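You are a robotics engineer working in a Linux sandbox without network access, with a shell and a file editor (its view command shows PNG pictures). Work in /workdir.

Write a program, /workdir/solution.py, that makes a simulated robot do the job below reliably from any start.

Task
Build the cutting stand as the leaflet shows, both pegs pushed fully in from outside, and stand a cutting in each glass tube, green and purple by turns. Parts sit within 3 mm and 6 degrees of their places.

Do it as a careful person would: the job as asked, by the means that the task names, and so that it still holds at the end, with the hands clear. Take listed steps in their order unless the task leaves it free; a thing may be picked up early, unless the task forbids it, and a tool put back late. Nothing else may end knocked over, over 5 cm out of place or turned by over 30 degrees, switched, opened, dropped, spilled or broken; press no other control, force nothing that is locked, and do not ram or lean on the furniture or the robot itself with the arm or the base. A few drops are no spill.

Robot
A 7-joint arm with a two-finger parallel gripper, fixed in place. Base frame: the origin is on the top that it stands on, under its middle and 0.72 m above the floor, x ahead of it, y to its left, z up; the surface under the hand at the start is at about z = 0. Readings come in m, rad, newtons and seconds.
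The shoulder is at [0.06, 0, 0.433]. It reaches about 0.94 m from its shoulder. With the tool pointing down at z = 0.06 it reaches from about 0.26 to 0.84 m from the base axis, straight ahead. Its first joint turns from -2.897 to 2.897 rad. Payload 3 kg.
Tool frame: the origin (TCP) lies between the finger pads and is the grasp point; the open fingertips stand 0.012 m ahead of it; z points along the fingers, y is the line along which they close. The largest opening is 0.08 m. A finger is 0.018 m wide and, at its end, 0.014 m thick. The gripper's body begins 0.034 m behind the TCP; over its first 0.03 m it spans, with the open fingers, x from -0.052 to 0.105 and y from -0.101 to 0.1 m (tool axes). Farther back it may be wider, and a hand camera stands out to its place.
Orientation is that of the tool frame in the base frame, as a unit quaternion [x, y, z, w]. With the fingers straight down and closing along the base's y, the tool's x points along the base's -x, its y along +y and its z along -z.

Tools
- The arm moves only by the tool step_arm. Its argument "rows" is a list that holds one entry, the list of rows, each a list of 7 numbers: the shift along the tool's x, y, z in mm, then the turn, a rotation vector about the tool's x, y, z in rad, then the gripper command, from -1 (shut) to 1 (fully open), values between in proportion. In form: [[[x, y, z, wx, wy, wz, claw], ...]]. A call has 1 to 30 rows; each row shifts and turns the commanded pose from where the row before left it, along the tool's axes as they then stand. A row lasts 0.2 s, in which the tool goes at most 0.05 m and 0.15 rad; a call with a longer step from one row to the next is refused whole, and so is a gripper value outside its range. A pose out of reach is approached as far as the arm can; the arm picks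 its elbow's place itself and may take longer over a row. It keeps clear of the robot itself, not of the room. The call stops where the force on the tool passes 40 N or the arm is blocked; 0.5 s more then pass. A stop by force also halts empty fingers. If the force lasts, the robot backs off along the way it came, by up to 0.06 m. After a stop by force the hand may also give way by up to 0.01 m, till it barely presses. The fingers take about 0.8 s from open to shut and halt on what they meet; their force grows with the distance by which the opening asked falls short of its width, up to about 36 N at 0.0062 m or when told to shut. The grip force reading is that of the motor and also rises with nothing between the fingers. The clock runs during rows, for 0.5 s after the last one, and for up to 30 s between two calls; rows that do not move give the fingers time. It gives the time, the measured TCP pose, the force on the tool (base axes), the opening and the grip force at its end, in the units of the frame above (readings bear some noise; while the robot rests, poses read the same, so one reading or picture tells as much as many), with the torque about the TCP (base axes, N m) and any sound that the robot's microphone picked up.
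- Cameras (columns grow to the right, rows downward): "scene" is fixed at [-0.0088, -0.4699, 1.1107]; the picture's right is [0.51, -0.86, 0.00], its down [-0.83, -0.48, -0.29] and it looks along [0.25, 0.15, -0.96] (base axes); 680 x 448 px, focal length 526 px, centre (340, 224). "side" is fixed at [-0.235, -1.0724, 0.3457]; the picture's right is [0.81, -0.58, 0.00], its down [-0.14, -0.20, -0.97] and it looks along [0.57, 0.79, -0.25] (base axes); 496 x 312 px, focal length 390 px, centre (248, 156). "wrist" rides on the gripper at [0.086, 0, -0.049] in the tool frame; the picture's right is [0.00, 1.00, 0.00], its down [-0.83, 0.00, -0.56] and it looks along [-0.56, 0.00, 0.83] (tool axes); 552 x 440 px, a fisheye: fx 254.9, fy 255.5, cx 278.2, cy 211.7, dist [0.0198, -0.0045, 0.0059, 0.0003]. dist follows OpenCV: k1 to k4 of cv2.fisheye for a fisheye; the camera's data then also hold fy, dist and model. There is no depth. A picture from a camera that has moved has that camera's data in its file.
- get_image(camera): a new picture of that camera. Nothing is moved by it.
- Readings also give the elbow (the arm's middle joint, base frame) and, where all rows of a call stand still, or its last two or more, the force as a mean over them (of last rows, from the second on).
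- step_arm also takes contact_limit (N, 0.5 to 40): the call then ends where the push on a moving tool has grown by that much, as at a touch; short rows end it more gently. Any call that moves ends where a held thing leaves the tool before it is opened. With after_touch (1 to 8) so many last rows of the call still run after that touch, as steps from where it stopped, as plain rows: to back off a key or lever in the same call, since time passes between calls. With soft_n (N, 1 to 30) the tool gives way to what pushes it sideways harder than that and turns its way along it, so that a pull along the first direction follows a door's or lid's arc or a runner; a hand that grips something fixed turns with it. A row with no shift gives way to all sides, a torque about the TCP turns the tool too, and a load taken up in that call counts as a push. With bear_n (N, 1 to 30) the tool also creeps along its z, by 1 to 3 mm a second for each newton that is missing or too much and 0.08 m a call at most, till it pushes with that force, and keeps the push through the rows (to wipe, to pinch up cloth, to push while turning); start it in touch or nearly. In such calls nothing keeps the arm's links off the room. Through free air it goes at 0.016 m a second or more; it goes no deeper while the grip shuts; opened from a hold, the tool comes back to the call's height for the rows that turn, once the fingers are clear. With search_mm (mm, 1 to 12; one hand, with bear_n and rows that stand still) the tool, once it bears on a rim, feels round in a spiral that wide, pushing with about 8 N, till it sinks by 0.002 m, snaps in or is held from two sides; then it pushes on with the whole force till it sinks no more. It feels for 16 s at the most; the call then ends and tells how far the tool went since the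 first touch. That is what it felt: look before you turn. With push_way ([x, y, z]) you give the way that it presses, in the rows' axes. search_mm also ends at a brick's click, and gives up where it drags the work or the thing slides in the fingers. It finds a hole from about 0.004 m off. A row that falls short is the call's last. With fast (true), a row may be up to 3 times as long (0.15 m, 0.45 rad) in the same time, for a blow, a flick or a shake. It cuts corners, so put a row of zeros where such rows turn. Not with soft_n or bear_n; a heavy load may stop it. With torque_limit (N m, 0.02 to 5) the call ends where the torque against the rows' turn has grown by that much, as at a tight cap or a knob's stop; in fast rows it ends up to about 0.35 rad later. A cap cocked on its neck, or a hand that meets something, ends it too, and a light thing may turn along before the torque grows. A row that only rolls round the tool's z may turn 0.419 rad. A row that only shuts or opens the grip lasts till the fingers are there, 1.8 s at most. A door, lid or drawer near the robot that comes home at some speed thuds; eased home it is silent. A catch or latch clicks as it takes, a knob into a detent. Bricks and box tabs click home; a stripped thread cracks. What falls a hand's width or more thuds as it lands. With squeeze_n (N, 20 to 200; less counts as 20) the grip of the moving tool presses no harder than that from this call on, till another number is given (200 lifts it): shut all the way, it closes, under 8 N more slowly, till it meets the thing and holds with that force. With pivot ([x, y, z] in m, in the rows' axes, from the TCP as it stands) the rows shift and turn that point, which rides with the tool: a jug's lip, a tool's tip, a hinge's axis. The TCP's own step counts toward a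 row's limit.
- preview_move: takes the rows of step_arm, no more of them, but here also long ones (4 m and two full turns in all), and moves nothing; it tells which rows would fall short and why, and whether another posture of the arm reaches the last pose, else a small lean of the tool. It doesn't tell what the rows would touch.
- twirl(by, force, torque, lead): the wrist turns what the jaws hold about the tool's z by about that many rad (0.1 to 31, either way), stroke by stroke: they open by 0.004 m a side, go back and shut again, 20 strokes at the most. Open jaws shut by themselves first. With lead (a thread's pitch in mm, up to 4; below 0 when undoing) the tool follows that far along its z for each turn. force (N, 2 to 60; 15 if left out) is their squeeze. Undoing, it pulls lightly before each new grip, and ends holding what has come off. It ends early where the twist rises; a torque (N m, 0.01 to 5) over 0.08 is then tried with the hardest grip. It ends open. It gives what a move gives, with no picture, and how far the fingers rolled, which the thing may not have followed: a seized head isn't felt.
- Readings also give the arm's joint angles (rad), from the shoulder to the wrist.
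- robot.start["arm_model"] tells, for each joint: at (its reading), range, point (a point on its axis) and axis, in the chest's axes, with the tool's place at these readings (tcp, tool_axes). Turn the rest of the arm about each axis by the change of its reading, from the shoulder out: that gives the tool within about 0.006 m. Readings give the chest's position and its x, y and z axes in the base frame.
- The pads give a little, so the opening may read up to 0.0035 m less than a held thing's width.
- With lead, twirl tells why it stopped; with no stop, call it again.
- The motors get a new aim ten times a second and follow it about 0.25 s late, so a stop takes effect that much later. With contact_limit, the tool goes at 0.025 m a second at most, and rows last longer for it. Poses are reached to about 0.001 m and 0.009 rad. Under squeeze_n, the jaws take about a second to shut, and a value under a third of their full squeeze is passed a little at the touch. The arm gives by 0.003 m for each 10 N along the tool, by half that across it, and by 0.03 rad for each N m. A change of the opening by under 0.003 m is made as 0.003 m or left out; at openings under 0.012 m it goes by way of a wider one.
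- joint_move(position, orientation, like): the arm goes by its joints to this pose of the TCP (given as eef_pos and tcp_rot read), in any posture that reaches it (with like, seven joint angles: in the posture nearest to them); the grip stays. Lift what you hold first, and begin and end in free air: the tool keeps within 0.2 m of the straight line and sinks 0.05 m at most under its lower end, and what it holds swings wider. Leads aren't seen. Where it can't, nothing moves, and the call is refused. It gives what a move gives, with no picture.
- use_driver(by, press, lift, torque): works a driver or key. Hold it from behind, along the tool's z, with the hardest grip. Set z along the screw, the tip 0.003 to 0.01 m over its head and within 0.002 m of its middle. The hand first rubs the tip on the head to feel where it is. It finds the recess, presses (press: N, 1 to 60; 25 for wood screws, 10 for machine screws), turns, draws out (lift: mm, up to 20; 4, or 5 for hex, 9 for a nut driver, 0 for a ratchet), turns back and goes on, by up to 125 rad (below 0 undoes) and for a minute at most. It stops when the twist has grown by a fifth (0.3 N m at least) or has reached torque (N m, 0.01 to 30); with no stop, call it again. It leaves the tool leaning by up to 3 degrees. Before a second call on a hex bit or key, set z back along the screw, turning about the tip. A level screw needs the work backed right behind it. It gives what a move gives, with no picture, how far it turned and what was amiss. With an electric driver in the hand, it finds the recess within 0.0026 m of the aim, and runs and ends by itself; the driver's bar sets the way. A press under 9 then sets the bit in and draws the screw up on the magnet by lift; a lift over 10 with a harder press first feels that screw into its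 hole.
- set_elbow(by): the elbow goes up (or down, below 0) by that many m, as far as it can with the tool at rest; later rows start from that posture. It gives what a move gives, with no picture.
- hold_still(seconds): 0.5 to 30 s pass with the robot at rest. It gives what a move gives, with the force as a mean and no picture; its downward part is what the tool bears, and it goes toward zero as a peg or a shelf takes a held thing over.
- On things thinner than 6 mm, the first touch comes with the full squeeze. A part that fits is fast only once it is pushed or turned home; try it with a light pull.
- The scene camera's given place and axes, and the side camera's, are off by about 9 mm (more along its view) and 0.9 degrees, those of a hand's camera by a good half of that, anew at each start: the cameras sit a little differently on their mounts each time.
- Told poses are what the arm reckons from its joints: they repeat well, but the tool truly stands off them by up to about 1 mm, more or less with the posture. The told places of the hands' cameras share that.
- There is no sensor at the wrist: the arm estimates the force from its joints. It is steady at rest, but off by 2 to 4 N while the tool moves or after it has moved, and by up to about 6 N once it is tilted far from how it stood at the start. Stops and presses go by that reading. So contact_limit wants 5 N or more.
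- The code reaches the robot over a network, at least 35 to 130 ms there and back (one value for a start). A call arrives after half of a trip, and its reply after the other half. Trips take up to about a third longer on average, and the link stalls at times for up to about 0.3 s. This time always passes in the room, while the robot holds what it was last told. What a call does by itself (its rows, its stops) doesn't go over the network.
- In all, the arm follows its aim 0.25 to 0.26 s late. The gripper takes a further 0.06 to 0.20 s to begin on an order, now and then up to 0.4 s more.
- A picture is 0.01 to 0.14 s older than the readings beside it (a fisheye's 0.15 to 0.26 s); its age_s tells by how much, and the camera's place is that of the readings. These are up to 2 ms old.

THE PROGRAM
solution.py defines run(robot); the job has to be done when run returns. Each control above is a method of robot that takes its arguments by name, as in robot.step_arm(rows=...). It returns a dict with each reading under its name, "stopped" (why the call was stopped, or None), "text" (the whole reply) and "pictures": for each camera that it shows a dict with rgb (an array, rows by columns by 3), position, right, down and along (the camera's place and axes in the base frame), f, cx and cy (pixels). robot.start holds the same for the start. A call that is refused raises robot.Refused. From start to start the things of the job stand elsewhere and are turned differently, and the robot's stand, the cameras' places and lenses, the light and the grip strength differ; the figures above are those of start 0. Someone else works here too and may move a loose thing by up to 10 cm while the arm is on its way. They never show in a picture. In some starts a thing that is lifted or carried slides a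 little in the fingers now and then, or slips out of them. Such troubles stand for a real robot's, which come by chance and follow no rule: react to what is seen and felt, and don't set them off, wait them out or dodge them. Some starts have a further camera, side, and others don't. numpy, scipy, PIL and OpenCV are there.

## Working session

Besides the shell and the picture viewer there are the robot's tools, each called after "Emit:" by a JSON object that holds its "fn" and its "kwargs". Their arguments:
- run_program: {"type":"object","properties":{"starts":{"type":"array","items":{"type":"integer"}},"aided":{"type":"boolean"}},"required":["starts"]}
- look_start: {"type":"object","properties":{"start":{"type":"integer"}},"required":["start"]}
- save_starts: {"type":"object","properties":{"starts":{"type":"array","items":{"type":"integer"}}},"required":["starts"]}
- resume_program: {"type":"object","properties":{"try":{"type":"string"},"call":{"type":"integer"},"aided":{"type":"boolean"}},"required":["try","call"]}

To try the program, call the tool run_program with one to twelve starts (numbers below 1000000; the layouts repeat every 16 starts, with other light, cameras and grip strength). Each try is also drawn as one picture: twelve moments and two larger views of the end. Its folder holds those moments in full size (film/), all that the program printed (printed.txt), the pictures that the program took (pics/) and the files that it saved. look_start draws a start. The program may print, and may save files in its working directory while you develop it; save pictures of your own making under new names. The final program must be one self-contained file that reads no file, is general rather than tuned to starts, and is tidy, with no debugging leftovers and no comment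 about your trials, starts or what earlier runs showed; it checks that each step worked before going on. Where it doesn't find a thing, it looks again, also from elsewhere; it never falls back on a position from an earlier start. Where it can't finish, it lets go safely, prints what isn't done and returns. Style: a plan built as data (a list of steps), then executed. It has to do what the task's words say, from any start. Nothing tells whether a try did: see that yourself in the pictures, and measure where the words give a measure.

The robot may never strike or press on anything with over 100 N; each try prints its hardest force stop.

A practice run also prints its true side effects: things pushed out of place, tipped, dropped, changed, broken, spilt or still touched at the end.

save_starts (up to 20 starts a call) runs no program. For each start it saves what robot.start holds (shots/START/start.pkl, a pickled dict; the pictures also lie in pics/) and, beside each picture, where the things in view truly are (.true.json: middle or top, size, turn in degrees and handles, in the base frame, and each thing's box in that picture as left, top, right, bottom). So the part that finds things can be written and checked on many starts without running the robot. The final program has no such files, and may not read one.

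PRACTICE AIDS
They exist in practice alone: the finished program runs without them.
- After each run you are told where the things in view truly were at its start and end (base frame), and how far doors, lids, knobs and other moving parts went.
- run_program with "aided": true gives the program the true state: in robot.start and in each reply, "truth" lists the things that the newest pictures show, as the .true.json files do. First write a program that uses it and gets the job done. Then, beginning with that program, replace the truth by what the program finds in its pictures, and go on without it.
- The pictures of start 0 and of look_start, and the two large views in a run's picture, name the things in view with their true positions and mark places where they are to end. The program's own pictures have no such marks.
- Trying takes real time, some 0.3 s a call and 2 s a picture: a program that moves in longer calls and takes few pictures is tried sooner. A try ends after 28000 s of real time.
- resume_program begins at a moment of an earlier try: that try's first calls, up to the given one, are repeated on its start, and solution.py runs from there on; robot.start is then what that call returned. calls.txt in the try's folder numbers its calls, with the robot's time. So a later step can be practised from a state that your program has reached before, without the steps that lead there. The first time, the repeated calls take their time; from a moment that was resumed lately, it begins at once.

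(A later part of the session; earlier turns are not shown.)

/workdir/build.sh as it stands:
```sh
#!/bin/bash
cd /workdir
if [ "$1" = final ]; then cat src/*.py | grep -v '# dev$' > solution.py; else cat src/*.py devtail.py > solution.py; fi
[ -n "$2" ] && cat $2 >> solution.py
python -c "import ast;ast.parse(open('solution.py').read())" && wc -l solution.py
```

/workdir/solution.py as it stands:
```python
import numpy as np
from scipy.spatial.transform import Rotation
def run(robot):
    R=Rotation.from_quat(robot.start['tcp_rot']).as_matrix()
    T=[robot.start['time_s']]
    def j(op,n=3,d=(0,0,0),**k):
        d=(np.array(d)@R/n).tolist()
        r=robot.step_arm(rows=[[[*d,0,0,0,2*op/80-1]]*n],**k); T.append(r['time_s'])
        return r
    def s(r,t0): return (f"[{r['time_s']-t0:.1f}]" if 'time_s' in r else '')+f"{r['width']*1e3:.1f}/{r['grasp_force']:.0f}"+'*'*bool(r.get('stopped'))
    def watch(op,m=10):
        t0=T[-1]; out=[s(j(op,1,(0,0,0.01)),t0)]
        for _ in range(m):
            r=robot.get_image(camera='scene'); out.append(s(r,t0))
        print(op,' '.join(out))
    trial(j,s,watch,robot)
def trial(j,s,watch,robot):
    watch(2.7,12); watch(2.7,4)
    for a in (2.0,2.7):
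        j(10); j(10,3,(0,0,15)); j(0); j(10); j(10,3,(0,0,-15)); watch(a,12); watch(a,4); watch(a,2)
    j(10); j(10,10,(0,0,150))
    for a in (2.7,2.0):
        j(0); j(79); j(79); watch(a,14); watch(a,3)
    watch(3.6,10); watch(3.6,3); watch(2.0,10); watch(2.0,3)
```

```bash
cd /workdir && cat src/80_job.py src/90_run.py devtail.py
```

```text
# ---------------------------------------------------------------- building the stand

# A mouth that a part's tips have to get into, in mm: how far before the part's place it lies, how far before it the
# part is lined up, how far past it the part is then sent, how far past it a tip must get to count as in, and the play
# in the two directions across the way. Where the play is least, the tries are set off along a spiral with this stride.
# With feel, a tip that bears on the rim feels round for the mouth.
Gate = collections.namedtuple("Gate", "mouth hover plunge passed play stride tries feel", defaults=[False])
PECKS = [0.6 * np.sqrt(k) * heading(2.4 * k)[:2] for k in [0, *range(20)]]
PEG_TILT = spot(24, 0, 0) @ pose(turn=3 * DEG * EY) @ spot(-24, 0, 0)       # head up, as the end leans under the push
PRESSES = [(1.4, 6), (1.8, 8), (2.2, 10)]   # mm: a peg that stands out farther than this is pushed this far past its place
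GLASS = Shape().solid([-93, -13, 0], [93, 13, TUBE_LENGTH - 3])     # the row of tubes, behind which a stem fades


def posed(goal, tips, shifts, lead):
    """The goal, turned and shifted so that its tips are off by these shifts; the leading tip exactly so."""
    points = carry(goal, tips)
    span = points[-1] - points[0]
    turn = np.cross(span, shifts[-1] - shifts[0]) / max(span @ span, 1e-9)
    return pose(points[lead] + shifts[lead], turn) @ pose(-points[lead]) @ goal


def seat_of(step, kind, base):
    """The poses in which a part fills a step's place, and the way there, in the base frame."""
    if kind == "peg":
        turns = pose(turn=np.outer(np.arange(4) * np.pi / 2, EX))
    else:
        turns = turned(np.arange(0, 360, 15 if kind == "tube" else 180) * DEG)

    def rigid(grip):
        return base @ step.place @ turns, np.zeros(len(turns))

    def dropped(grip):
        """A cutting is let go with the fingers over the tube's rim, and best with its wide leaves across the stand."""
        low = grip.T[2, 3] / MM - fingertip(np.arccos(-grip.T[2, 2]) / DEG)
        ups, yaws = (a.ravel() for a in np.meshgrid(max(TUBE_LENGTH + 2 - low, 0) + np.array([0, 25]),
                                                    np.arange(24) * 15 * DEG - np.arctan2(-grip.T[0, 1], grip.T[1, 1])))
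        return base @ step.place @ pose(np.outer(ups * MM, EZ), np.outer(yaws, EZ)), ups / 40 + 1.5 * np.sin(yaws) ** 2

    return Seat(dropped if kind == "cutting" else rigid, list(np.array(step.way) * MM @ base[:3, :3].T))


@functools.lru_cache(None)
def pushes():
    """Poses of the shut hand, in a peg's axes, in which a fingertip lies against its head."""
    found = []
    for yaw, tilt, roll in itertools.product(range(0, 360, 90), range(-15, 61, 15), steps(45, 15)):
        T = pose(turn=-tilt * DEG * EY) @ frame((0, 0, 0), -EZ, heading(yaw * DEG))
        corners = carry(T, FINGERTIPS)
        T = moved(T, np.array([-16 + 10 * min(tilt * DEG, 0), 0, -3.5 * (tilt <= 0)]) * MM - corners[np.argmax(corners[:, 0])] * [1, 0, 1])
        found.append(Grip(pose(turn=roll * DEG * EX) @ T, 0.0, 0.0, 0.0))
    return found


class Builder(Handler):
    """The actions that the plan is made of."""

    def __init__(self, bench):
        super().__init__(bench)
        self.fumbles = 0        # how often the part in the hand has failed to go in
        self.pressed = set()    # the pegs that have been pressed home

    def survey(self, step):
        self.bench.survey()

    def make_room(self, step):
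        """Slides the base or the tray a little if it stands too near to something for the hand to work there."""
        self.tidy_up()
        body = getattr(self.bench, step.part)
        for _ in range(2):
            slide = Planner(self.bench, body).elbow_room(self.origin(body), step.place)
            if slide:
                self.drag(body, slide)
                self.tidy_up()

    def put_back(self, step):
        """Slides the board back if it has been moved far."""
        board = self.bench.board
        for _ in range(4):
            self.tidy_up()
            if board not in self.bench.bodies and not self.bench.search(board):
                raise Trouble("the board is nowhere to be seen")
            slide = Planner(self.bench, board).way_back(self.origin(board))
            if slide is None:
                return
            self.drag(board, slide)
        raise Trouble("the board doesn't go back")

    def occupant(self, step):
        """The part that has been put at a step's place, if any."""
        return next((part for part, home in self.homes.items()
                     if part.name == step.part and np.linalg.norm((home - step.place)[:3, 3]) < 0.015), None)

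    def misses(self, goal):
        """How far the held part's tips are from where they'd be at a goal, in the base's axes."""
        tips = np.array(TIPS[self.part.kind]) * MM
        return carry(inv(self.stand) @ self.part.at(), tips) - carry(goal, tips)

    def tool_for(self, goal):
        """The tool's pose that has the held part at a goal in the base's axes."""
        return self.base.T @ goal @ inv(self.part.T)

    def line_up_at(self, goal, lead, axis, tolerances):
        """Brings the held part to a goal in free air, till the picture shows its leading tip there."""
        tip, axes = np.array(TIPS[self.part.kind][lead]) * MM, self.base.T[:3, :3]
        for _ in range(3):
            self.arm.land(self.tool_for(goal), carry(self.part.T, tip), axes @ axis, tolerances @ axes.T)
            self.measure()
            note("  before", self.misses(goal).ravel() / MM)  # dev
            if np.linalg.norm(tolerances @ self.misses(goal)[lead]) < 1.6:
                break

    def advance(self, T):
        """Glides to a pose, or till a touch. A cutting, among leaves that give, goes on for as long as it gets farther."""
        while True:
            left = gap(self.arm.T, T)[0]
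            if self.glide([T], 7):
                return True
            if self.part.kind != "cutting" or gap(self.arm.T, T)[0] > left - 0.002:
                return False

    def feed(self, goal, axis, gate, aside):
        """Gets the held part's tips through a gate, one after the other. aside keeps where each of them went in."""
        tips = np.array(TIPS[self.part.kind]) * MM
        across = np.array([v for v in np.eye(3) if abs(v @ axis) < 0.5])
        tolerances = across / (0.55 * MM * np.array(gate.play))[:, None]
        strides = np.equal(gate.play, min(gate.play)) * gate.stride * MM
        stroke, centres = (gate.hover + gate.plunge) * MM, aside.copy()
        pecks = [iter(PECKS[:gate.tries]) for _ in tips]
        while (waiting := self.misses(goal) @ axis > (gate.mouth - gate.passed) * MM).any():
            lead = np.argmin(np.linalg.norm(carry(self.part.T, tips), axis=1) + ~waiting)
            peck = next(pecks[lead], None)
            if peck is None:
                raise Trouble(f"the {self.part.name} doesn't go in")
            aside[lead] = centres[lead] + strides * peck @ across
            heights = (gate.mouth + gate.hover) * MM + stroke * np.where(waiting, np.arange(len(tips)) != lead, -1)
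            before = posed(goal, tips, aside + np.outer(heights, axis), lead)
            note("  gate", gate.mouth, "tip", lead, aside[lead] / MM)  # dev
            self.line_up_at(before, lead, axis, tolerances)
            inward = -self.base.T[:3, :3] @ axis
            if not self.advance(moved(self.arm.aim, stroke * inward)) and gate.feel:
                self.arm.feel(inward)
            self.measure()
            note("  inside", self.misses(moved(goal, gate.mouth * MM * axis)).ravel() / MM)  # dev

    def send_home(self, goal, axis, gates):
        """Feeds the held part through the gates, and on to its goal as far as it goes without force."""
        tips = np.array(TIPS[self.part.kind]) * MM
        aside = np.zeros_like(tips)
        if self.part.kind == "tube":
            self.line_up_at(moved(goal, (CUP_DEPTH + TOP_SEAT + RAIL_THICK + 5) * MM * EZ), 0, axis, np.array([EX, EY]) / (0.6 * MM))
            self.sink((self.base.T @ goal)[2, 3])
            return
        for _ in range(4):
            for gate in gates:
                self.feed(goal, axis, gate, aside)
            if self.part.kind == "peg" or (self.misses(goal) @ axis).max() < 1.5 * MM:
                return
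            if self.part.kind == "cutting":
                self.advance(moved(self.arm.aim, -(self.misses(goal)[0] @ axis) * EZ))
                if self.arm.T[2, 3] < (BASE_TOP + TUBE_LENGTH + 50) * MM:       # from here it slides the rest of the way
                    return
                break
            self.arm.aim = blend(self.arm.aim, self.arm.T, 0.4)
            self.glide([self.tool_for(posed(goal, tips, aside, 0))], 7)
            self.measure()
            note("  home", self.misses(goal).ravel() / MM)  # dev
        if (self.misses(goal) @ axis).max() > 0.006:
            raise Trouble(f"the {self.part.name} doesn't go all the way down")

    def install(self, step):
        """Puts a part in its place, unless one sits there already."""
        self.tidy_up()
        if self.base not in self.bench.bodies and not self.bench.search(self.base):
            raise Trouble("the stand is nowhere to be seen")
        if self.occupant(step):
            self.inspect(self.occupant(step), step)
            return
        kind = next(part.kind for part in self.bench.parts if part.name == step.part)
        seat = seat_of(step, kind, self.base.T)
        if self.part and self.fumbles > (self.part.kind in ("end", "rail")):
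            self.park(seat if self.part.name == step.part else None)
        self.fumbles *= self.part is not None
        put = self.bring(step.part, seat)
        part, goal, way = self.part, inv(self.base.T) @ put.goal, np.array(step.way) * MM
        self.bench.go(put.q)
        self.find_stand()
        self.fumbles += 1
        if kind == "peg" and gap(inv(part.T), self.grip.T)[1] > 6 * DEG:
            raise Trouble("the peg has turned in the fingers")
        self.way_out = [self.tool_for(moved(goal, shift)) for shift in way[::-1]]
        self.glide(self.way_out[::-1], 10)
        axis = unit(way[-1])
        raised = (goal - step.place)[:3, 3] @ axis / MM
        tilt = step.place @ PEG_TILT @ inv(step.place) if kind == "peg" else np.eye(4)
        self.send_home(tilt @ goal, axis, [gate._replace(mouth=gate.mouth - raised) for gate in step.gates])
        self.release(put.retreat, self.base)
        self.homes[part] = moved(goal, -raised * MM * axis)
        self.pressed.discard(part)
        self.leave()
        self.inspect(part, step)

    def sight(self, part, axis):
        """Measures a part on the stand, which may stand out along an axis."""
        home, bench, views = self.homes[part], self.bench, []
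        for _ in range(4):
            if views or part.kind in ("peg", "cutting"):
                bench.go(bench.vantage(bench.outline(part), 0.2, views, steep=0.3, stem=self.base.T[:3, 0]))
            self.find_stand()
            views.append(self.view)
            if part.kind == "cutting":
                part.T = home
                part.T = home @ leanings()[likeness(part, leanings(), views[-2:]).argmax()]
                match = fit_cutting(part, views[-2:], bench.bodies + [Body("glass", GLASS, self.base.T)], spread(1, [0.7, 0.7, 8]))
            else:
                part.T, outs = home, inv(home) @ pose(np.outer(np.arange(45 if part.kind == "tube" else 25) * MM, axis)) @ home
                match, _ = track(part, home, PLAY[part.kind], outs, views[-1:], bench.bodies, doubt=0.1 * (part.kind != "peg"))
            note("  sight", part.name, match, show(inv(home) @ part.T))  # dev
            if match.count >= 10 and (match.share > 0.7 and len(views) > 1 if part.kind == "cutting" else match.share > 0.55):
                return
        raise self.lose(part, "doesn't show on the stand")

    def inspect(self, part, step):
        """Makes sure that a part sits in its place; a peg is pressed home."""
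        axis, tips = unit(step.way[-1]), np.array(TIPS[part.kind]) * MM

        def measured():
            self.sight(part, axis)
            return carry(part.T, tips) - carry(self.homes[part], tips)

        off = measured()
        if part.kind == "peg":
            for allowed, beyond in PRESSES:
                if (off[0] @ axis > allowed * MM or part not in self.pressed) and self.press(part, step, beyond * MM):
                    off = measured()
            if off[0] @ axis > 2.4 * MM:
                raise Trouble("the peg doesn't go fully in")
        elif part.kind != "cutting" and np.linalg.norm(off, axis=1).max() > 2.2 * MM:
            del self.homes[part]
            raise Trouble(f"the {part.name} doesn't sit right")

    def press(self, peg, step, beyond):
        """Pushes a peg in with a fingertip, if there is room. A head that hangs before the rail's end is lifted on the way."""
        axis = unit(step.way[-1])
        out = (peg.T - step.place)[:3, 3] @ axis
        start = [(out + 0.01) * axis + height * EZ for height in (0.035, 0)]
        seat = Seat(lambda grip: ([self.base.T @ step.place], [0.0]), list(start @ self.base.T[:3, :3].T))
        push, put = Planner(self.bench, peg).best_put(pushes(), seat)
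        if put is None:
            return False
        self.come(put.q, 0.0)
        self.find_stand()
        up = (out > 0.011) * 0.003 * EZ
        shifts = start + [(out - 0.003) * axis, (out - 0.004) * axis + up, up - beyond * axis]
        tools = [self.base.T @ moved(step.place, shift) @ push.T for shift in shifts]
        self.way_out = tools[1::-1]
        self.glide(tools, 10)
        self.pressed.add(peg)
        self.leave()
        return True


# ---------------------------------------------------------------- the plan

# A step: what it's called, its action, the part, the part's place in the base's axes, the way there as shifts in mm,
# and the gates on that way.
Step = collections.namedtuple("Step", "text action part place way gates", defaults=[None] * 4)


def slot(mouth, play):
    """The gate of a rail's slot."""
    return Gate(mouth, 3.5, 5.5, 3.6, play, min(play), 20)


LOCK_RAIL = [Step("peg fully in its end", Builder.install, "peg", spot(side * 123.9, 0, PEG_HEIGHT, 90 + 90 * side),
                  [(side * 34, 0, 35), (side * 34, 0, 0)],
                  [Gate(24, 4, 12, 3.5, (0.9, 0.9), 1.5, 7), Gate(14, 3, 16, 4, (0.9, 0.9), 0.9, 5)])
             for side in (-1, 1)]
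STAND_CUTTINGS = [Step(f"{colour} cutting in tube {tube + 1}", Builder.install, f"{colour} cutting",
                       spot(-HOLES[tube], 0, 4 - CUP_DEPTH), [(0, 0, 135)], [Gate(TUBE_LENGTH - 4, 12, 20, 10, (4, 4), 5, 6)])
                  for tube, colour in enumerate(("green", "purple", "green", "purple", "green"))]

# The stages in their order; within a stage, a step that fails is tried again after the others.
PLAN = [
    [Step("survey of the table", Builder.survey)],
    [Step("room round the base", Builder.make_room, "base", [(-170, 0), (0, 0), (170, 0)])],
    [Step("end in the base", Builder.install, "end", spot(x, 0, 0), [(0, 0, 50)],
          [Gate(TENON, 3.5, 6, 4.5, (0.9, 0.9), 1.5, 5, feel=True)]) for x in (END_AT, -END_AT)],
    [Step("room round the tray", Builder.make_room, "tray", [(-112, -92), (-67, -92), (-40, 0), (40, 0), (-40, 87), (40, 87)])],
    [Step("lower rail on the ends", Builder.install, "lower rail", spot(0, 0, LOW_SEAT + 5), [(0, 0, 105)],
          [slot(END_TOP - LOW_SEAT, (0.55, 3)), slot(TOP_SEAT - LOW_SEAT, (2, 0.45))])],
    [Step("top rail on the ends", Builder.install, "top rail", spot(0, 0, TOP_SEAT + 5), [(0, 0, 63)],
          [slot(END_TOP - TOP_SEAT, (0.55, 1.5))])],
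    LOCK_RAIL,
    [Step(f"tube {tube + 1} in the stand", Builder.install, "tube", spot(-x, 0, -CUP_DEPTH), [(0, 0, 135)], [])
     for tube, x in enumerate(HOLES)],
    STAND_CUTTINGS,
    [Step("board back in its place", Builder.put_back)],
    LOCK_RAIL + STAND_CUTTINGS,
]
TRIES = 5


def work_through(stage, builder):
    """Carries out the steps of a stage; gives those that failed for good."""
    queue, failed = collections.deque((step, 1) for step in stage), []
    while queue:
        step, tries = queue.popleft()
        checkpoint(builder, step)  # dev
        try:
            step.action(builder, step)
        except builder.arm.mishaps as trouble:
            isinstance(trouble, Trouble) or print(_tb.format_exc())  # dev
            print(f"{step.text}: {trouble}")
            if tries < TRIES:
                queue.append((step, tries + 1))
            else:
                failed.append(step)
    return failed


def run(robot):
    builder = Builder(Bench(Arm(robot)))
    for index, stage in enumerate(PLAN):
        failed = work_through(stage, builder)
        if failed:
            builder.let_go()
            undone = failed + [step for later in PLAN[index + 1:-1] for step in later]
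            print("Not done: " + "; ".join(step.text for step in undone))
            break
    else:
        print("The stand is built, with a cutting in each tube.")


# dev recorder
import pickle as _pickle, time as _time, traceback as _tb
np.set_printoptions(precision=2, suppress=True, linewidth=200)
_S = {'n': 0, 'bench': None, 't': 0}
import builtins as _bi, warnings as _w; _w.simplefilter("ignore", UserWarning)
def _log(*a):
    with open('log.txt', 'a') as f: _bi.print(*a, file=f)
_OUT = []
def print(*a):
    _log('!!', *a); _OUT.append(' '.join(map(str, a)))
def show(T): return np.concatenate([T[:3, 3] * 1000, Rotation.from_matrix(T[:3, :3]).as_euler('xyz', degrees=True)]).round(2)
def _state(bench):
    every = list(dict.fromkeys(bench.bodies + bench.parts)); w = _S.get('worker')
    return dict(known=[b in bench.bodies for b in every], homes=[(every.index(b), T) for b, T in w.homes.items()], opening=bench.arm.opening,
                grip=None if w.grip is None else tuple(w.grip), anchor=w.anchor, way_out=w.way_out, step=_S.get('step'), aim=bench.arm.aim,
                bodies=[(b.name, b.kind, b.colour, b.at().copy(), b.T.copy(), b.parent.name if b.parent else None) for b in every],
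                mounts={k: m.T.copy() for k, m in bench.arm.mounts.items()}, tool=bench.arm.T.copy())
def note(*a):
    _log(f'[{_S["n"]}]', *a)
    if _S['bench'] is not None:
        with open('notes.pkl', 'ab') as f: _pickle.dump((_S['n'], str(a[0]), _state(_S['bench'])), f)
_CAP = 14
def checkpoint(worker, step):
    if len(_OUT) > _CAP: raise RuntimeError('cap')
    _S['bench'] = worker.bench; _S['worker'] = worker; _S['step'] = [(i, j) for i, st in enumerate(PLAN) for j, x in enumerate(st) if x is step][0]
    note('=== step', step[0], 't', _S['t'], 'cpu', round(_time.process_time()))
class _Rec:
    def __init__(s, r):
        s.r, s.start, s.Refused, s.f = r, r.start, r.Refused, open('rec.pkl', 'wb')
        _pickle.dump(('start', {}, dict(r.start)), s.f)
    def __getattr__(s, name):
        def call(**kw):
            _S['n'] += 1
            try:
                out = getattr(s.r, name)(**kw)
            except s.Refused as e:
                _pickle.dump((name, kw, str(e)), s.f); s.f.flush(); _log(f'  [{_S["n"]}] REFUSED {name}: {e}'); raise
            _pickle.dump((name, kw, dict(out)), s.f); s.f.flush()
            _S['t'] = out.get('time_s', _S['t'])
            if name != 'get_image' and out.get('stopped'): _log(f'  [{_S["n"]}] STOP {out["stopped"].replace("stopped in ", "").replace(": the force on the tool changed by as much as was asked; the commanded pose now lies on the row" + chr(39) + "s line, as far along as the tool got", " touch")} F={out.get("force")}')
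            if name != 'get_image' and 'sound' in out.get('text', ''): _log(f'  [{_S["n"]}]', [l for l in out['text'].split('\n') if 'sound' in l])
            return out
        return call
_run = run
def run(robot):
    t = _time.time()
    try:
        _run(_Rec(robot))
    except Exception:
        print(_tb.format_exc())
    _bi.print(len(_OUT), 'messages; last:', ' | '.join(x[-400:] if 'Traceback' in x else x[:90] for x in _OUT[-2:]), 'real', round(_time.time() - t))
```

```bash
cd /workdir && ./build.sh && grep -n "^CLASPS" solution.py && cp -r src src_068
```

```text
2936 solution.py
2164:CLASPS = collections.defaultdict(lambda: (0.0, 200), tube=(0.0, 25), cutting=(0.0027, 200))
```

Emit:
{"fn": "run_program", "kwargs": {"starts": [30000,30001,30002,30003,30004,30005,30006,30007,30008,30009,30010,30011]}}

```text
start 30000: the program ran to its end; ended at 1187 s after 687 calls; force stops 0; side effects: none; picture: runs/068_start30000/film.png
truly, at the start (base frame, m): cutting stand base middle [0.212, -0.216, 0.011], turned -61.0 degrees; stand end middle [0.382, 0.046, 0.067], turned -90.0 degrees; cross peg middle [0.185, 0.048, 0.015], turned 119.0 degrees; stand end middle [0.302, 0.046, 0.067], turned -90.0 degrees; cross peg middle [0.23, 0.048, 0.015], turned 119.0 degrees; lower rail middle [0.298, 0.136, 0.02], turned 0.0 degrees; top rail middle [0.298, 0.223, 0.02], turned 0.0 degrees; glass tube middle [0.215, -0.44, 0.066], turned -90.0 degrees; mint cutting middle [0.332, -0.44, 0.086], turned -90.0 degrees; glass tube middle [0.215, -0.49, 0.066], turned -90.0 degrees; inch plant cutting middle [0.436, -0.568, 0.013], turned -71.0 degrees; glass tube middle [0.215, -0.54, 0.066], turned -90.0 degrees; mint cutting middle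 [0.332, -0.49, 0.086], turned -90.0 degrees; glass tube middle [0.215, -0.59, 0.066], turned -90.0 degrees; inch plant cutting middle [0.24, -0.696, 0.008], turned 79.0 degrees; glass tube middle [0.215, -0.64, 0.066], turned -90.0 degrees
truly, at the end (base frame, m): cutting stand base middle [0.288, -0.162, 0.011], turned -91.0 degrees; stand end middle [0.286, -0.28, 0.063], turned -91.0 degrees; cross peg middle [0.286, -0.283, 0.106], turned -83.0 degrees; stand end middle [0.29, -0.044, 0.063], turned -91.0 degrees; cross peg middle [0.29, -0.042, 0.106], turned 86.0 degrees; lower rail middle [0.288, -0.162, 0.051], turned -91.0 degrees; top rail middle [0.288, -0.162, 0.093], turned -91.0 degrees; glass tube middle [0.287, -0.202, 0.075], turned 39.0 degrees; mint cutting middle [0.285, -0.239, 0.102], turned 114.0 degrees; glass tube middle [0.289, -0.121, 0.075], turned -30.0 degrees; inch plant cutting middle [0.283, -0.2, 0.102], turned 51.0 degrees; glass tube middle [0.287, -0.242, 0.075], turned 149.0 degrees; mint cutting middle [0.289, -0.085, 0.102], turned -101.0 degrees; glass tube middle [0.288, -0.081, 0.075], turned 104.0 degrees; inch plant cutting middle [0.287, -0.125, 0.102], turned -114.0 degrees; glass tube middle [0.288, -0.162, 0.075], turned 44.0 degrees
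1 messages; last: The stand is built, with a cutting in each tube. real 1750

start 30001: the program ran to its end; ended at 1174 s after 641 calls; force stops 0; side effects: none; picture: runs/068_start30001/film.png
truly, at the start (base frame, m): cutting stand base middle [0.556, 0.071, 0.011], turned 50.0 degrees; stand end middle [0.293, -0.028, 0.067], turned 32.0 degrees; cross peg middle [0.396, -0.196, 0.015], turned -119.0 degrees; stand end middle [0.335, -0.096, 0.067], turned 32.0 degrees; cross peg middle [0.372, -0.158, 0.015], turned -119.0 degrees; lower rail middle [0.261, -0.148, 0.02], turned 122.0 degrees; top rail middle [0.187, -0.194, 0.02], turned 122.0 degrees; glass tube middle [0.689, 0.216, 0.066], turned 45.0 degrees; mint cutting middle [0.545, 0.285, 0.009], turned 15.0 degrees; glass tube middle [0.725, 0.251, 0.066], turned 45.0 degrees; inch plant cutting middle [0.652, 0.485, 0.011], turned -51.0 degrees; glass tube middle [0.76, 0.287, 0.066], turned 45.0 degrees; mint cutting middle [0.642, 0.334, 0.086], turned 45.0 degrees; glass tube middle [0.795, 0.322, 0.066], turned 45.0 degrees; inch plant cutting middle [0.697, 0.424, 0.056], turned -171.0 degrees; glass tube middle [0.831, 0.357, 0.066], turned 45.0 degrees
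truly, at the end (base frame, m): cutting stand base middle [0.499, 0.036, 0.011], turned 51.0 degrees; stand end middle [0.424, -0.055, 0.063], turned 51.0 degrees; cross peg middle [0.423, -0.057, 0.106], turned -128.0 degrees; stand end middle [0.573, 0.128, 0.063], turned -129.0 degrees; cross peg middle [0.574, 0.13, 0.106], turned -8.0 degrees; lower rail middle [0.498, 0.036, 0.051], turned -129.0 degrees; top rail middle [0.499, 0.037, 0.093], turned -129.0 degrees; glass tube middle [0.473, 0.006, 0.075], turned -54.0 degrees; mint cutting middle [0.5, 0.035, 0.102], turned 51.0 degrees; glass tube middle [0.549, 0.098, 0.075], turned 44.0 degrees; inch plant cutting middle [0.476, 0.005, 0.102], turned 167.0 degrees; glass tube middle [0.524, 0.067, 0.075], turned 51.0 degrees; mint cutting middle [0.548, 0.102, 0.102], turned 91.0 degrees; glass tube middle [0.498, 0.036, 0.075], turned -129.0 degrees; inch plant cutting middle [0.526, 0.063, 0.102], turned -155.0 degrees; glass tube middle [0.449, -0.027, 0.075], turned 66.0 degrees
1 messages; last: The stand is built, with a cutting in each tube. real 1734

start 30002: the program ran to its end; ended at 1505 s after 794 calls; force stops 0; side effects: none; picture: runs/068_start30002/film.png
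truly, at the start (base frame, m): cutting stand base middle [0.241, -0.281, 0.011], turned -89.0 degrees; stand end middle [0.365, -0.058, 0.067], turned -88.0 degrees; cross peg middle [0.168, -0.065, 0.015], turned 122.0 degrees; stand end middle [0.285, -0.061, 0.067], turned -88.0 degrees; cross peg middle [0.213, -0.063, 0.015], turned 122.0 degrees; lower rail middle [0.277, 0.028, 0.02], turned 2.0 degrees; top rail middle [0.273, 0.115, 0.02], turned 2.0 degrees; glass tube middle [0.22, -0.56, 0.066], turned -93.0 degrees; mint cutting middle [0.308, -0.546, 0.013], turned 121.0 degrees; glass tube middle [0.217, -0.61, 0.066], turned -93.0 degrees; inch plant cutting middle [0.28, -0.743, 0.012], turned -5.0 degrees; glass tube middle [0.214, -0.66, 0.066], turned -93.0 degrees; mint cutting middle [0.334, -0.617, 0.086], turned -93.0 degrees; glass tube middle [0.211, -0.71, 0.066], turned -93.0 degrees; inch plant cutting middle [0.383, -0.792, 0.013], turned 152.0 degrees; glass tube middle [0.208, -0.76, 0.066], turned -93.0 degrees
truly, at the end (base frame, m): cutting stand base middle [0.258, -0.286, 0.011], turned -101.0 degrees; stand end middle [0.236, -0.402, 0.063], turned 79.0 degrees; cross peg middle [0.235, -0.405, 0.106], turned -102.0 degrees; stand end middle [0.28, -0.171, 0.063], turned -101.0 degrees; cross peg middle [0.281, -0.168, 0.106], turned 78.0 degrees; lower rail middle [0.258, -0.286, 0.051], turned -101.0 degrees; top rail middle [0.258, -0.287, 0.093], turned -101.0 degrees; glass tube middle [0.266, -0.247, 0.075], turned -161.0 degrees; mint cutting middle [0.27, -0.206, 0.102], turned 165.0 degrees; glass tube middle [0.243, -0.365, 0.075], turned 25.0 degrees; inch plant cutting middle [0.269, -0.249, 0.102], turned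 79.0 degrees; glass tube middle [0.258, -0.286, 0.075], turned 153.0 degrees; mint cutting middle [0.243, -0.37, 0.102], turned 97.0 degrees; glass tube middle [0.25, -0.325, 0.075], turned 64.0 degrees; inch plant cutting middle [0.247, -0.323, 0.102], turned 116.0 degrees; glass tube middle [0.273, -0.207, 0.075], turned -156.0 degrees
6 messages; last: purple cutting in tube 4: the purple cutting slipped out of the fingers | The stand is built, with a cutting in each tube. real 2033

start 30003: the program ran to its end; ended at 743 s after 434 calls; force stops 0; side effects: none; picture: runs/068_start30003/film.png
truly, at the start (base frame, m): cutting stand base middle [0.35, 0.313, 0.011], turned 85.0 degrees; stand end middle [0.223, 0.087, 0.067], turned 91.0 degrees; cross peg middle [0.42, 0.088, 0.015], turned -60.0 degrees; stand end middle [0.303, 0.088, 0.067], turned 91.0 degrees; cross peg middle [0.375, 0.088, 0.015], turned -60.0 degrees; lower rail middle [0.309, -0.002, 0.02], turned -179.0 degrees; top rail middle [0.31, -0.089, 0.02], turned -179.0 degrees; glass tube middle [0.335, 0.54, 0.066], turned 90.0 degrees; mint cutting middle [0.212, 0.497, 0.011], turned 85.0 degrees; glass tube middle [0.335, 0.59, 0.066], turned 90.0 degrees; inch plant cutting middle [0.218, 0.692, 0.086], turned 94.0 degrees; glass tube middle [0.335, 0.64, 0.066], turned 90.0 degrees; mint cutting middle [0.194, 0.625, 0.05], turned -165.0 degrees; glass tube middle [0.335, 0.69, 0.066], turned 90.0 degrees; inch plant cutting middle [0.14, 0.829, 0.008], turned -63.0 degrees; glass tube middle [0.335, 0.74, 0.066], turned 90.0 degrees
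truly, at the end (base frame, m): cutting stand base middle [0.351, 0.326, 0.011], turned 85.0 degrees; stand end middle [0.34, 0.208, 0.063], turned 85.0 degrees; cross peg middle [0.34, 0.206, 0.106], turned -95.0 degrees; stand end middle [0.362, 0.443, 0.063], turned 85.0 degrees; cross peg middle [0.362, 0.446, 0.106], turned -19.0 degrees; lower rail middle [0.351, 0.326, 0.051], turned -95.0 degrees; top rail middle [0.351, 0.325, 0.093], turned -95.0 degrees; glass tube middle [0.348, 0.286, 0.075], turned 85.0 degrees; mint cutting middle [0.212, 0.497, 0.011], turned 85.0 degrees; glass tube middle [0.358, 0.405, 0.075], turned -169.0 degrees; inch plant cutting middle [0.218, 0.692, 0.086], turned 94.0 degrees; glass tube middle [0.351, 0.325, 0.075], turned 155.0 degrees; mint cutting middle [0.194, 0.625, 0.05], turned -165.0 degrees; glass tube middle [0.354, 0.366, 0.075], turned -30.0 degrees; inch plant cutting middle [0.14, 0.829, 0.008], turned -63.0 degrees; glass tube middle [0.343, 0.246, 0.075], turned 100.0 degrees
6 messages; last: tube 3 in the stand: the stand is nowhere to be seen | Not done: tube 3 in the stand; green cutting in tube 1; purple cutting in tube 2; green cu real 1200

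start 30004: the program ran to its end; ended at 1147 s after 451 calls; force stops 0; side effects: none; picture: runs/068_start30004/film.png
truly, at the start (base frame, m): cutting stand base middle [0.334, 0.34, 0.011], turned 100.0 degrees; stand end middle [0.185, 0.098, 0.067], turned 92.0 degrees; cross peg middle [0.382, 0.103, 0.015], turned -59.0 degrees; stand end middle [0.265, 0.101, 0.067], turned 92.0 degrees; cross peg middle [0.337, 0.102, 0.015], turned -59.0 degrees; lower rail middle [0.272, 0.011, 0.02], turned -178.0 degrees; top rail middle [0.275, -0.076, 0.02], turned -178.0 degrees; glass tube middle [0.335, 0.59, 0.066], turned 90.0 degrees; mint cutting middle [0.226, 0.624, 0.071], turned -142.0 degrees; glass tube middle [0.335, 0.64, 0.066], turned 90.0 degrees; inch plant cutting middle [0.136, 0.747, 0.012], turned -63.0 degrees; glass tube middle [0.335, 0.69, 0.066], turned 90.0 degrees; mint cutting middle [0.221, 0.642, 0.086], turned 93.0 degrees; glass tube middle [0.335, 0.74, 0.066], turned 90.0 degrees; inch plant cutting middle [0.218, 0.789, 0.086], turned 90.0 degrees; glass tube middle [0.335, 0.79, 0.066], turned 90.0 degrees
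truly, at the end (base frame, m): cutting stand base middle [0.333, 0.341, 0.011], turned 100.0 degrees; stand end middle [0.353, 0.225, 0.063], turned 100.0 degrees; cross peg middle [0.353, 0.223, 0.106], turned -78.0 degrees; stand end middle [0.313, 0.458, 0.063], turned 100.0 degrees; cross peg middle [0.312, 0.46, 0.106], turned 100.0 degrees; lower rail middle [0.332, 0.342, 0.051], turned -80.0 degrees; top rail middle [0.332, 0.342, 0.093], turned -80.0 degrees; glass tube middle [0.326, 0.381, 0.075], turned 25.0 degrees; mint cutting middle [0.242, 0.62, 0.056], turned -155.0 degrees; glass tube middle [0.335, 0.59, 0.066], turned -71.0 degrees; inch plant cutting middle [0.132, 0.737, 0.012], turned -69.0 degrees; glass tube middle [0.319, 0.421, 0.075], turned -69.0 degrees; mint cutting middle [0.222, 0.642, 0.086], turned 97.0 degrees; glass tube middle [0.335, 0.742, 0.066], turned 91.0 degrees; inch plant cutting middle [0.216, 0.788, 0.086], turned 89.0 degrees; glass tube middle [0.334, 0.791, 0.066], turned 90.0 degrees
16 messages; last: tube 5 in the stand: the tube doesn't go in | Not done: tube 3 in the stand; tube 4 in the stand; tube 5 in the stand; green cutting in  real 2405

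start 30005: the program ran to its end; ended at 1043 s after 599 calls; force stops 0; side effects: none; picture: runs/068_start30005/film.png
truly, at the start (base frame, m): cutting stand base middle [0.409, -0.316, 0.011], turned -1.0 degrees; stand end middle [0.187, -0.194, 0.067], turned 1.0 degrees; cross peg middle [0.189, -0.391, 0.015], turned -150.0 degrees; stand end middle [0.188, -0.274, 0.067], turned 1.0 degrees; cross peg middle [0.188, -0.346, 0.015], turned -150.0 degrees; lower rail middle [0.098, -0.281, 0.02], turned 91.0 degrees; top rail middle [0.011, -0.282, 0.02], turned 91.0 degrees; glass tube middle [0.64, -0.335, 0.066], turned 0.0 degrees; mint cutting middle [0.59, -0.231, 0.014], turned 22.0 degrees; glass tube middle [0.69, -0.335, 0.066], turned 0.0 degrees; inch plant cutting middle [0.789, -0.218, 0.086], turned 0.0 degrees; glass tube middle [0.74, -0.335, 0.066], turned 0.0 degrees; mint cutting middle [0.639, -0.135, 0.014], turned -106.0 degrees; glass tube middle [0.79, -0.335, 0.066], turned 0.0 degrees; inch plant cutting middle [0.839, -0.218, 0.086], turned 0.0 degrees; glass tube middle [0.84, -0.335, 0.066], turned 0.0 degrees
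truly, at the end (base frame, m): cutting stand base middle [0.388, -0.314, 0.011], turned -2.0 degrees; stand end middle [0.27, -0.311, 0.063], turned -2.0 degrees; cross peg middle [0.267, -0.311, 0.106], turned 179.0 degrees; stand end middle [0.505, -0.317, 0.063], turned 178.0 degrees; cross peg middle [0.507, -0.317, 0.106], turned -158.0 degrees; lower rail middle [0.387, -0.314, 0.051], turned 178.0 degrees; top rail middle [0.387, -0.314, 0.093], turned 178.0 degrees; glass tube middle [0.387, -0.314, 0.075], turned -121.0 degrees; mint cutting middle [0.467, -0.314, 0.102], turned 170.0 degrees; glass tube middle [0.468, -0.317, 0.075], turned -76.0 degrees; inch plant cutting middle [0.424, -0.311, 0.102], turned 78.0 degrees; glass tube middle [0.426, -0.314, 0.075], turned -17.0 degrees; mint cutting middle [0.306, -0.307, 0.102], turned -129.0 degrees; glass tube middle [0.347, -0.312, 0.075], turned 118.0 degrees; inch plant cutting middle [0.349, -0.313, 0.102], turned 43.0 degrees; glass tube middle [0.307, -0.311, 0.075], turned 72.0 degrees
1 messages; last: The stand is built, with a cutting in each tube. real 1520

start 30006: the program ran to its end; ended at 1410 s after 804 calls; force stops 0; side effects: none; picture: runs/068_start30006/film.png
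truly, at the start (base frame, m): cutting stand base middle [0.314, 0.353, 0.011], turned 82.0 degrees; stand end middle [0.196, 0.102, 0.067], turned 94.0 degrees; cross peg middle [0.392, 0.113, 0.015], turned -57.0 degrees; stand end middle [0.275, 0.107, 0.067], turned 94.0 degrees; cross peg middle [0.347, 0.11, 0.015], turned -57.0 degrees; lower rail middle [0.286, 0.017, 0.02], turned -176.0 degrees; top rail middle [0.291, -0.07, 0.02], turned -176.0 degrees; glass tube middle [0.338, 0.603, 0.066], turned 91.0 degrees; mint cutting middle [0.192, 0.564, 0.013], turned 66.0 degrees; glass tube middle [0.337, 0.653, 0.066], turned 91.0 degrees; inch plant cutting middle [0.269, 0.783, 0.012], turned -165.0 degrees; glass tube middle [0.336, 0.703, 0.066], turned 91.0 degrees; mint cutting middle [0.071, 0.669, 0.013], turned -105.0 degrees; glass tube middle [0.335, 0.753, 0.066], turned 91.0 degrees; inch plant cutting middle [0.131, 0.83, 0.008], turned -52.0 degrees; glass tube middle [0.334, 0.803, 0.066], turned 91.0 degrees
truly, at the end (base frame, m): cutting stand base middle [0.313, 0.348, 0.011], turned 82.0 degrees; stand end middle [0.296, 0.231, 0.063], turned 82.0 degrees; cross peg middle [0.296, 0.229, 0.106], turned -99.0 degrees; stand end middle [0.33, 0.465, 0.063], turned 82.0 degrees; cross peg middle [0.33, 0.467, 0.106], turned 89.0 degrees; lower rail middle [0.313, 0.348, 0.051], turned -98.0 degrees; top rail middle [0.313, 0.348, 0.093], turned -98.0 degrees; glass tube middle [0.324, 0.426, 0.075], turned 97.0 degrees; mint cutting middle [0.311, 0.35, 0.102], turned -167.0 degrees; glass tube middle [0.312, 0.347, 0.075], turned 142.0 degrees; inch plant cutting middle [0.32, 0.391, 0.102], turned -118.0 degrees; glass tube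 middle [0.318, 0.387, 0.075], turned -68.0 degrees; mint cutting middle [0.296, 0.267, 0.102], turned -173.0 degrees; glass tube middle [0.307, 0.308, 0.075], turned 74.0 degrees; inch plant cutting middle [0.309, 0.31, 0.102], turned 123.0 degrees; glass tube middle [0.301, 0.269, 0.075], turned 112.0 degrees
3 messages; last: green cutting in tube 3: the green cutting isn't where it was | The stand is built, with a cutting in each tube. real 1961

start 30007: the program ran to its end; ended at 1338 s after 762 calls; force stops 0; side effects: none; picture: runs/068_start30007/film.png
truly, at the start (base frame, m): cutting stand base middle [0.346, 0.054, 0.011], turned -139.0 degrees; stand end middle [0.613, 0.14, 0.067], turned -137.0 degrees; cross peg middle [0.48, 0.286, 0.015], turned 72.0 degrees; stand end middle [0.559, 0.199, 0.067], turned -137.0 degrees; cross peg middle [0.511, 0.253, 0.015], turned 72.0 degrees; lower rail middle [0.621, 0.264, 0.02], turned -47.0 degrees; top rail middle [0.685, 0.323, 0.02], turned -47.0 degrees; glass tube middle [0.194, -0.12, 0.066], turned -135.0 degrees; mint cutting middle [0.36, -0.255, 0.013], turned -139.0 degrees; glass tube middle [0.158, -0.156, 0.066], turned -135.0 degrees; inch plant cutting middle [0.171, -0.309, 0.086], turned -135.0 degrees; glass tube middle [0.123, -0.191, 0.066], turned -135.0 degrees; mint cutting middle [0.305, -0.313, 0.013], turned 174.0 degrees; glass tube middle [0.088, -0.226, 0.066], turned -135.0 degrees; inch plant cutting middle [0.1, -0.327, 0.013], turned 129.0 degrees; glass tube middle [0.053, -0.262, 0.066], turned -135.0 degrees
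truly, at the end (base frame, m): cutting stand base middle [0.368, 0.055, 0.011], turned -115.0 degrees; stand end middle [0.418, 0.162, 0.063], turned -115.0 degrees; cross peg middle [0.317, -0.054, 0.106], turned -114.0 degrees; stand end middle [0.318, -0.052, 0.063], turned -115.0 degrees; cross peg middle [0.419, 0.165, 0.106], turned -140.0 degrees; lower rail middle [0.368, 0.055, 0.051], turned 65.0 degrees; top rail middle [0.368, 0.055, 0.093], turned 65.0 degrees; glass tube middle [0.368, 0.054, 0.075], turned -99.0 degrees; mint cutting middle [0.334, -0.021, 0.102], turned 101.0 degrees; glass tube middle [0.351, 0.019, 0.075], turned -117.0 degrees; inch plant cutting middle [0.384, 0.095, 0.102], turned -86.0 degrees; glass tube middle [0.334, -0.017, 0.075], turned -146.0 degrees; mint cutting middle [0.368, 0.051, 0.102], turned 144.0 degrees; glass tube middle [0.403, 0.128, 0.075], turned 101.0 degrees; inch plant cutting middle [0.349, 0.016, 0.102], turned 105.0 degrees; glass tube middle [0.385, 0.091, 0.075], turned -161.0 degrees
2 messages; last: green cutting in tube 5: the green cutting doesn't show on the stand | The stand is built, with a cutting in each tube. real 1935

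start 30008: the program ran to its end; ended at 1322 s after 741 calls; force stops 0; side effects: none; picture: runs/068_start30008/film.png
truly, at the start (base frame, m): cutting stand base middle [0.22, -0.108, 0.011], turned -103.0 degrees; stand end middle [0.352, 0.122, 0.067], turned -86.0 degrees; stand end middle [0.272, 0.117, 0.067], turned -86.0 degrees; cross peg middle [0.201, 0.113, 0.015], turned 123.0 degrees; lower rail middle [0.262, 0.206, 0.02], turned 4.0 degrees; top rail middle [0.256, 0.293, 0.02], turned 4.0 degrees; glass tube middle [0.215, -0.34, 0.066], turned -90.0 degrees; mint cutting middle [0.315, -0.283, 0.01], turned -68.0 degrees; glass tube middle [0.215, -0.39, 0.066], turned -90.0 degrees; inch plant cutting middle [0.332, -0.489, 0.086], turned -90.0 degrees; glass tube middle [0.215, -0.44, 0.066], turned -90.0 degrees; mint cutting middle [0.448, -0.414, 0.014], turned 142.0 degrees; glass tube middle [0.215, -0.49, 0.066], turned -90.0 degrees; inch plant cutting middle [0.363, -0.581, 0.013], turned 107.0 degrees; glass tube middle [0.215, -0.54, 0.066], turned -90.0 degrees; mint cutting middle [0.463, -0.346, 0.059], turned -1.0 degrees
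truly, at the end (base frame, m): cutting stand base middle [0.312, -0.11, 0.011], turned -96.0 degrees; stand end middle [0.299, -0.227, 0.063], turned 84.0 degrees; cross peg middle [0.298, -0.229, 0.106], turned -96.0 degrees; stand end middle [0.325, 0.007, 0.063], turned -96.0 degrees; cross peg middle [0.325, 0.011, 0.106], turned 85.0 degrees; lower rail middle [0.311, -0.11, 0.051], turned -96.0 degrees; top rail middle [0.312, -0.11, 0.093], turned 84.0 degrees; glass tube middle [0.321, -0.031, 0.075], turned 23.0 degrees; mint cutting middle [0.325, -0.034, 0.102], turned -90.0 degrees; glass tube middle [0.316, -0.07, 0.075], turned 78.0 degrees; inch plant cutting middle [0.302, -0.149, 0.102], turned 42.0 degrees; glass tube middle [0.307, -0.15, 0.075], turned -142.0 degrees; mint cutting middle [0.312, -0.114, 0.102], turned -131.0 degrees; glass tube middle [0.311, -0.11, 0.075], turned 115.0 degrees; inch plant cutting middle [0.316, -0.076, 0.102], turned -146.0 degrees; glass tube middle [0.302, -0.189, 0.075], turned -33.0 degrees
1 messages; last: The stand is built, with a cutting in each tube. real 1893

start 30009: the program ran to its end; ended at 1137 s after 693 calls; force stops 0; side effects: none; picture: runs/068_start30009/film.png
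truly, at the start (base frame, m): cutting stand base middle [0.339, 0.368, 0.011], turned 106.0 degrees; stand end middle [0.2, 0.138, 0.067], turned 94.0 degrees; cross peg middle [0.396, 0.149, 0.015], turned -57.0 degrees; stand end middle [0.279, 0.143, 0.067], turned 94.0 degrees; cross peg middle [0.351, 0.147, 0.015], turned -57.0 degrees; lower rail middle [0.29, 0.054, 0.02], turned -176.0 degrees; top rail middle [0.296, -0.033, 0.02], turned -176.0 degrees; glass tube middle [0.335, 0.59, 0.066], turned 90.0 degrees; mint cutting middle [0.22, 0.553, 0.011], turned 76.0 degrees; glass tube middle [0.335, 0.64, 0.066], turned 90.0 degrees; inch plant cutting middle [0.221, 0.738, 0.086], turned 91.0 degrees; glass tube middle [0.335, 0.69, 0.066], turned 90.0 degrees; mint cutting middle [0.132, 0.661, 0.013], turned 131.0 degrees; glass tube middle [0.335, 0.74, 0.066], turned 90.0 degrees; inch plant cutting middle [0.267, 0.789, 0.039], turned -163.0 degrees; glass tube middle [0.335, 0.79, 0.066], turned 90.0 degrees
truly, at the end (base frame, m): cutting stand base middle [0.347, 0.341, 0.011], turned 106.0 degrees; stand end middle [0.379, 0.227, 0.063], turned 106.0 degrees; cross peg middle [0.38, 0.225, 0.106], turned -74.0 degrees; stand end middle [0.315, 0.454, 0.063], turned 106.0 degrees; cross peg middle [0.314, 0.456, 0.106], turned -83.0 degrees; lower rail middle [0.347, 0.34, 0.051], turned -74.0 degrees; top rail middle [0.347, 0.34, 0.093], turned -74.0 degrees; glass tube middle [0.358, 0.303, 0.075], turned 166.0 degrees; mint cutting middle [0.369, 0.267, 0.102], turned 127.0 degrees; glass tube middle [0.336, 0.38, 0.075], turned 92.0 degrees; inch plant cutting middle [0.337, 0.376, 0.102], turned 169.0 degrees; glass tube middle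 [0.326, 0.418, 0.075], turned -89.0 degrees; mint cutting middle [0.349, 0.338, 0.102], turned 133.0 degrees; glass tube middle [0.347, 0.341, 0.075], turned -43.0 degrees; inch plant cutting middle [0.361, 0.302, 0.102], turned 85.0 degrees; glass tube middle [0.369, 0.263, 0.075], turned 135.0 degrees
7 messages; last: green cutting in tube 5: the stand is nowhere to be seen | The stand is built, with a cutting in each tube. real 1694

start 30010: the program ran to its end; ended at 1226 s after 704 calls; force stops 0; side effects: none; picture: runs/068_start30010/film.png
truly, at the start (base frame, m): cutting stand base middle [0.4, -0.342, 0.011], turned 4.0 degrees; stand end middle [0.195, -0.185, 0.067], turned 0.0 degrees; cross peg middle [0.194, -0.382, 0.015], turned -150.0 degrees; stand end middle [0.195, -0.265, 0.067], turned 0.0 degrees; cross peg middle [0.194, -0.337, 0.015], turned -150.0 degrees; lower rail middle [0.105, -0.27, 0.02], turned 90.0 degrees; top rail middle [0.018, -0.27, 0.02], turned 90.0 degrees; glass tube middle [0.654, -0.341, 0.066], turned 2.0 degrees; mint cutting middle [0.609, -0.167, 0.013], turned -121.0 degrees; glass tube middle [0.704, -0.339, 0.066], turned 2.0 degrees; inch plant cutting middle [0.79, -0.116, 0.01], turned -73.0 degrees; glass tube middle [0.754, -0.337, 0.066], turned 2.0 degrees; mint cutting middle [0.699, -0.222, 0.086], turned 2.0 degrees; glass tube middle [0.804, -0.335, 0.066], turned 2.0 degrees; inch plant cutting middle [0.886, -0.23, 0.013], turned -45.0 degrees; glass tube middle [0.854, -0.333, 0.066], turned 2.0 degrees
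truly, at the end (base frame, m): cutting stand base middle [0.388, -0.343, 0.011], turned 4.0 degrees; stand end middle [0.27, -0.351, 0.063], turned 4.0 degrees; cross peg middle [0.268, -0.351, 0.106], turned -126.0 degrees; stand end middle [0.506, -0.335, 0.063], turned 4.0 degrees; cross peg middle [0.508, -0.335, 0.106], turned 1.0 degrees; lower rail middle [0.388, -0.343, 0.051], turned -176.0 degrees; top rail middle [0.388, -0.343, 0.093], turned -176.0 degrees; glass tube middle [0.468, -0.337, 0.075], turned 107.0 degrees; mint cutting middle [0.306, -0.348, 0.102], turned -26.0 degrees; glass tube middle [0.388, -0.343, 0.075], turned -71.0 degrees; inch plant cutting middle [0.428, -0.336, 0.102], turned 64.0 degrees; glass tube middle [0.428, -0.341, 0.075], turned -106.0 degrees; mint cutting middle [0.466, -0.333, 0.102], turned 67.0 degrees; glass tube middle [0.348, -0.346, 0.075], turned 66.0 degrees; inch plant cutting middle [0.344, -0.348, 0.102], turned 134.0 degrees; glass tube middle [0.309, -0.348, 0.075], turned 56.0 degrees
2 messages; last: green cutting in tube 5: the green cutting isn't where it was | The stand is built, with a cutting in each tube. real 1894

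start 30011: the program ran to its end; ended at 1400 s after 822 calls; force stops 0; side effects: none; picture: runs/068_start30011/film.png
truly, at the start (base frame, m): cutting stand base middle [0.319, 0.381, 0.011], turned 86.0 degrees; stand end middle [0.198, 0.142, 0.067], turned 85.0 degrees; cross peg middle [0.394, 0.122, 0.015], turned -66.0 degrees; stand end middle [0.278, 0.134, 0.067], turned 85.0 degrees; cross peg middle [0.35, 0.126, 0.015], turned -66.0 degrees; lower rail middle [0.274, 0.044, 0.02], turned 175.0 degrees; top rail middle [0.266, -0.043, 0.02], turned 175.0 degrees; glass tube middle [0.336, 0.591, 0.066], turned 92.0 degrees; mint cutting middle [0.219, 0.587, 0.086], turned 92.0 degrees; glass tube middle [0.334, 0.641, 0.066], turned 92.0 degrees; inch plant cutting middle [0.213, 0.736, 0.086], turned 92.0 degrees; glass tube middle [0.332, 0.691, 0.066], turned 92.0 degrees; mint cutting middle [0.217, 0.637, 0.086], turned 92.0 degrees; glass tube middle [0.33, 0.741, 0.066], turned 92.0 degrees; inch plant cutting middle [0.291, 0.772, 0.012], turned 177.0 degrees; glass tube middle [0.329, 0.791, 0.066], turned 92.0 degrees
truly, at the end (base frame, m): cutting stand base middle [0.308, 0.359, 0.011], turned 104.0 degrees; stand end middle [0.337, 0.244, 0.063], turned 104.0 degrees; cross peg middle [0.338, 0.242, 0.106], turned -75.0 degrees; stand end middle [0.281, 0.473, 0.063], turned 104.0 degrees; cross peg middle [0.28, 0.475, 0.106], turned 12.0 degrees; lower rail middle [0.309, 0.359, 0.051], turned -76.0 degrees; top rail middle [0.309, 0.359, 0.093], turned -76.0 degrees; glass tube middle [0.3, 0.397, 0.075], turned 29.0 degrees; mint cutting middle [0.289, 0.439, 0.102], turned -118.0 degrees;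 glass tube middle [0.291, 0.437, 0.075], turned -75.0 degrees; inch plant cutting middle [0.296, 0.395, 0.102], turned 143.0 degrees; glass tube middle [0.318, 0.32, 0.075], turned 44.0 degrees; mint cutting middle [0.307, 0.362, 0.102], turned 146.0 degrees; glass tube middle [0.308, 0.359, 0.075], turned -47.0 degrees; inch plant cutting middle [0.314, 0.317, 0.102], turned -167.0 degrees; glass tube middle [0.327, 0.281, 0.075], turned 149.0 degrees
2 messages; last: purple cutting in tube 4: the purple cutting is hard to get at | The stand is built, with a cutting in each tube. real 1901
```

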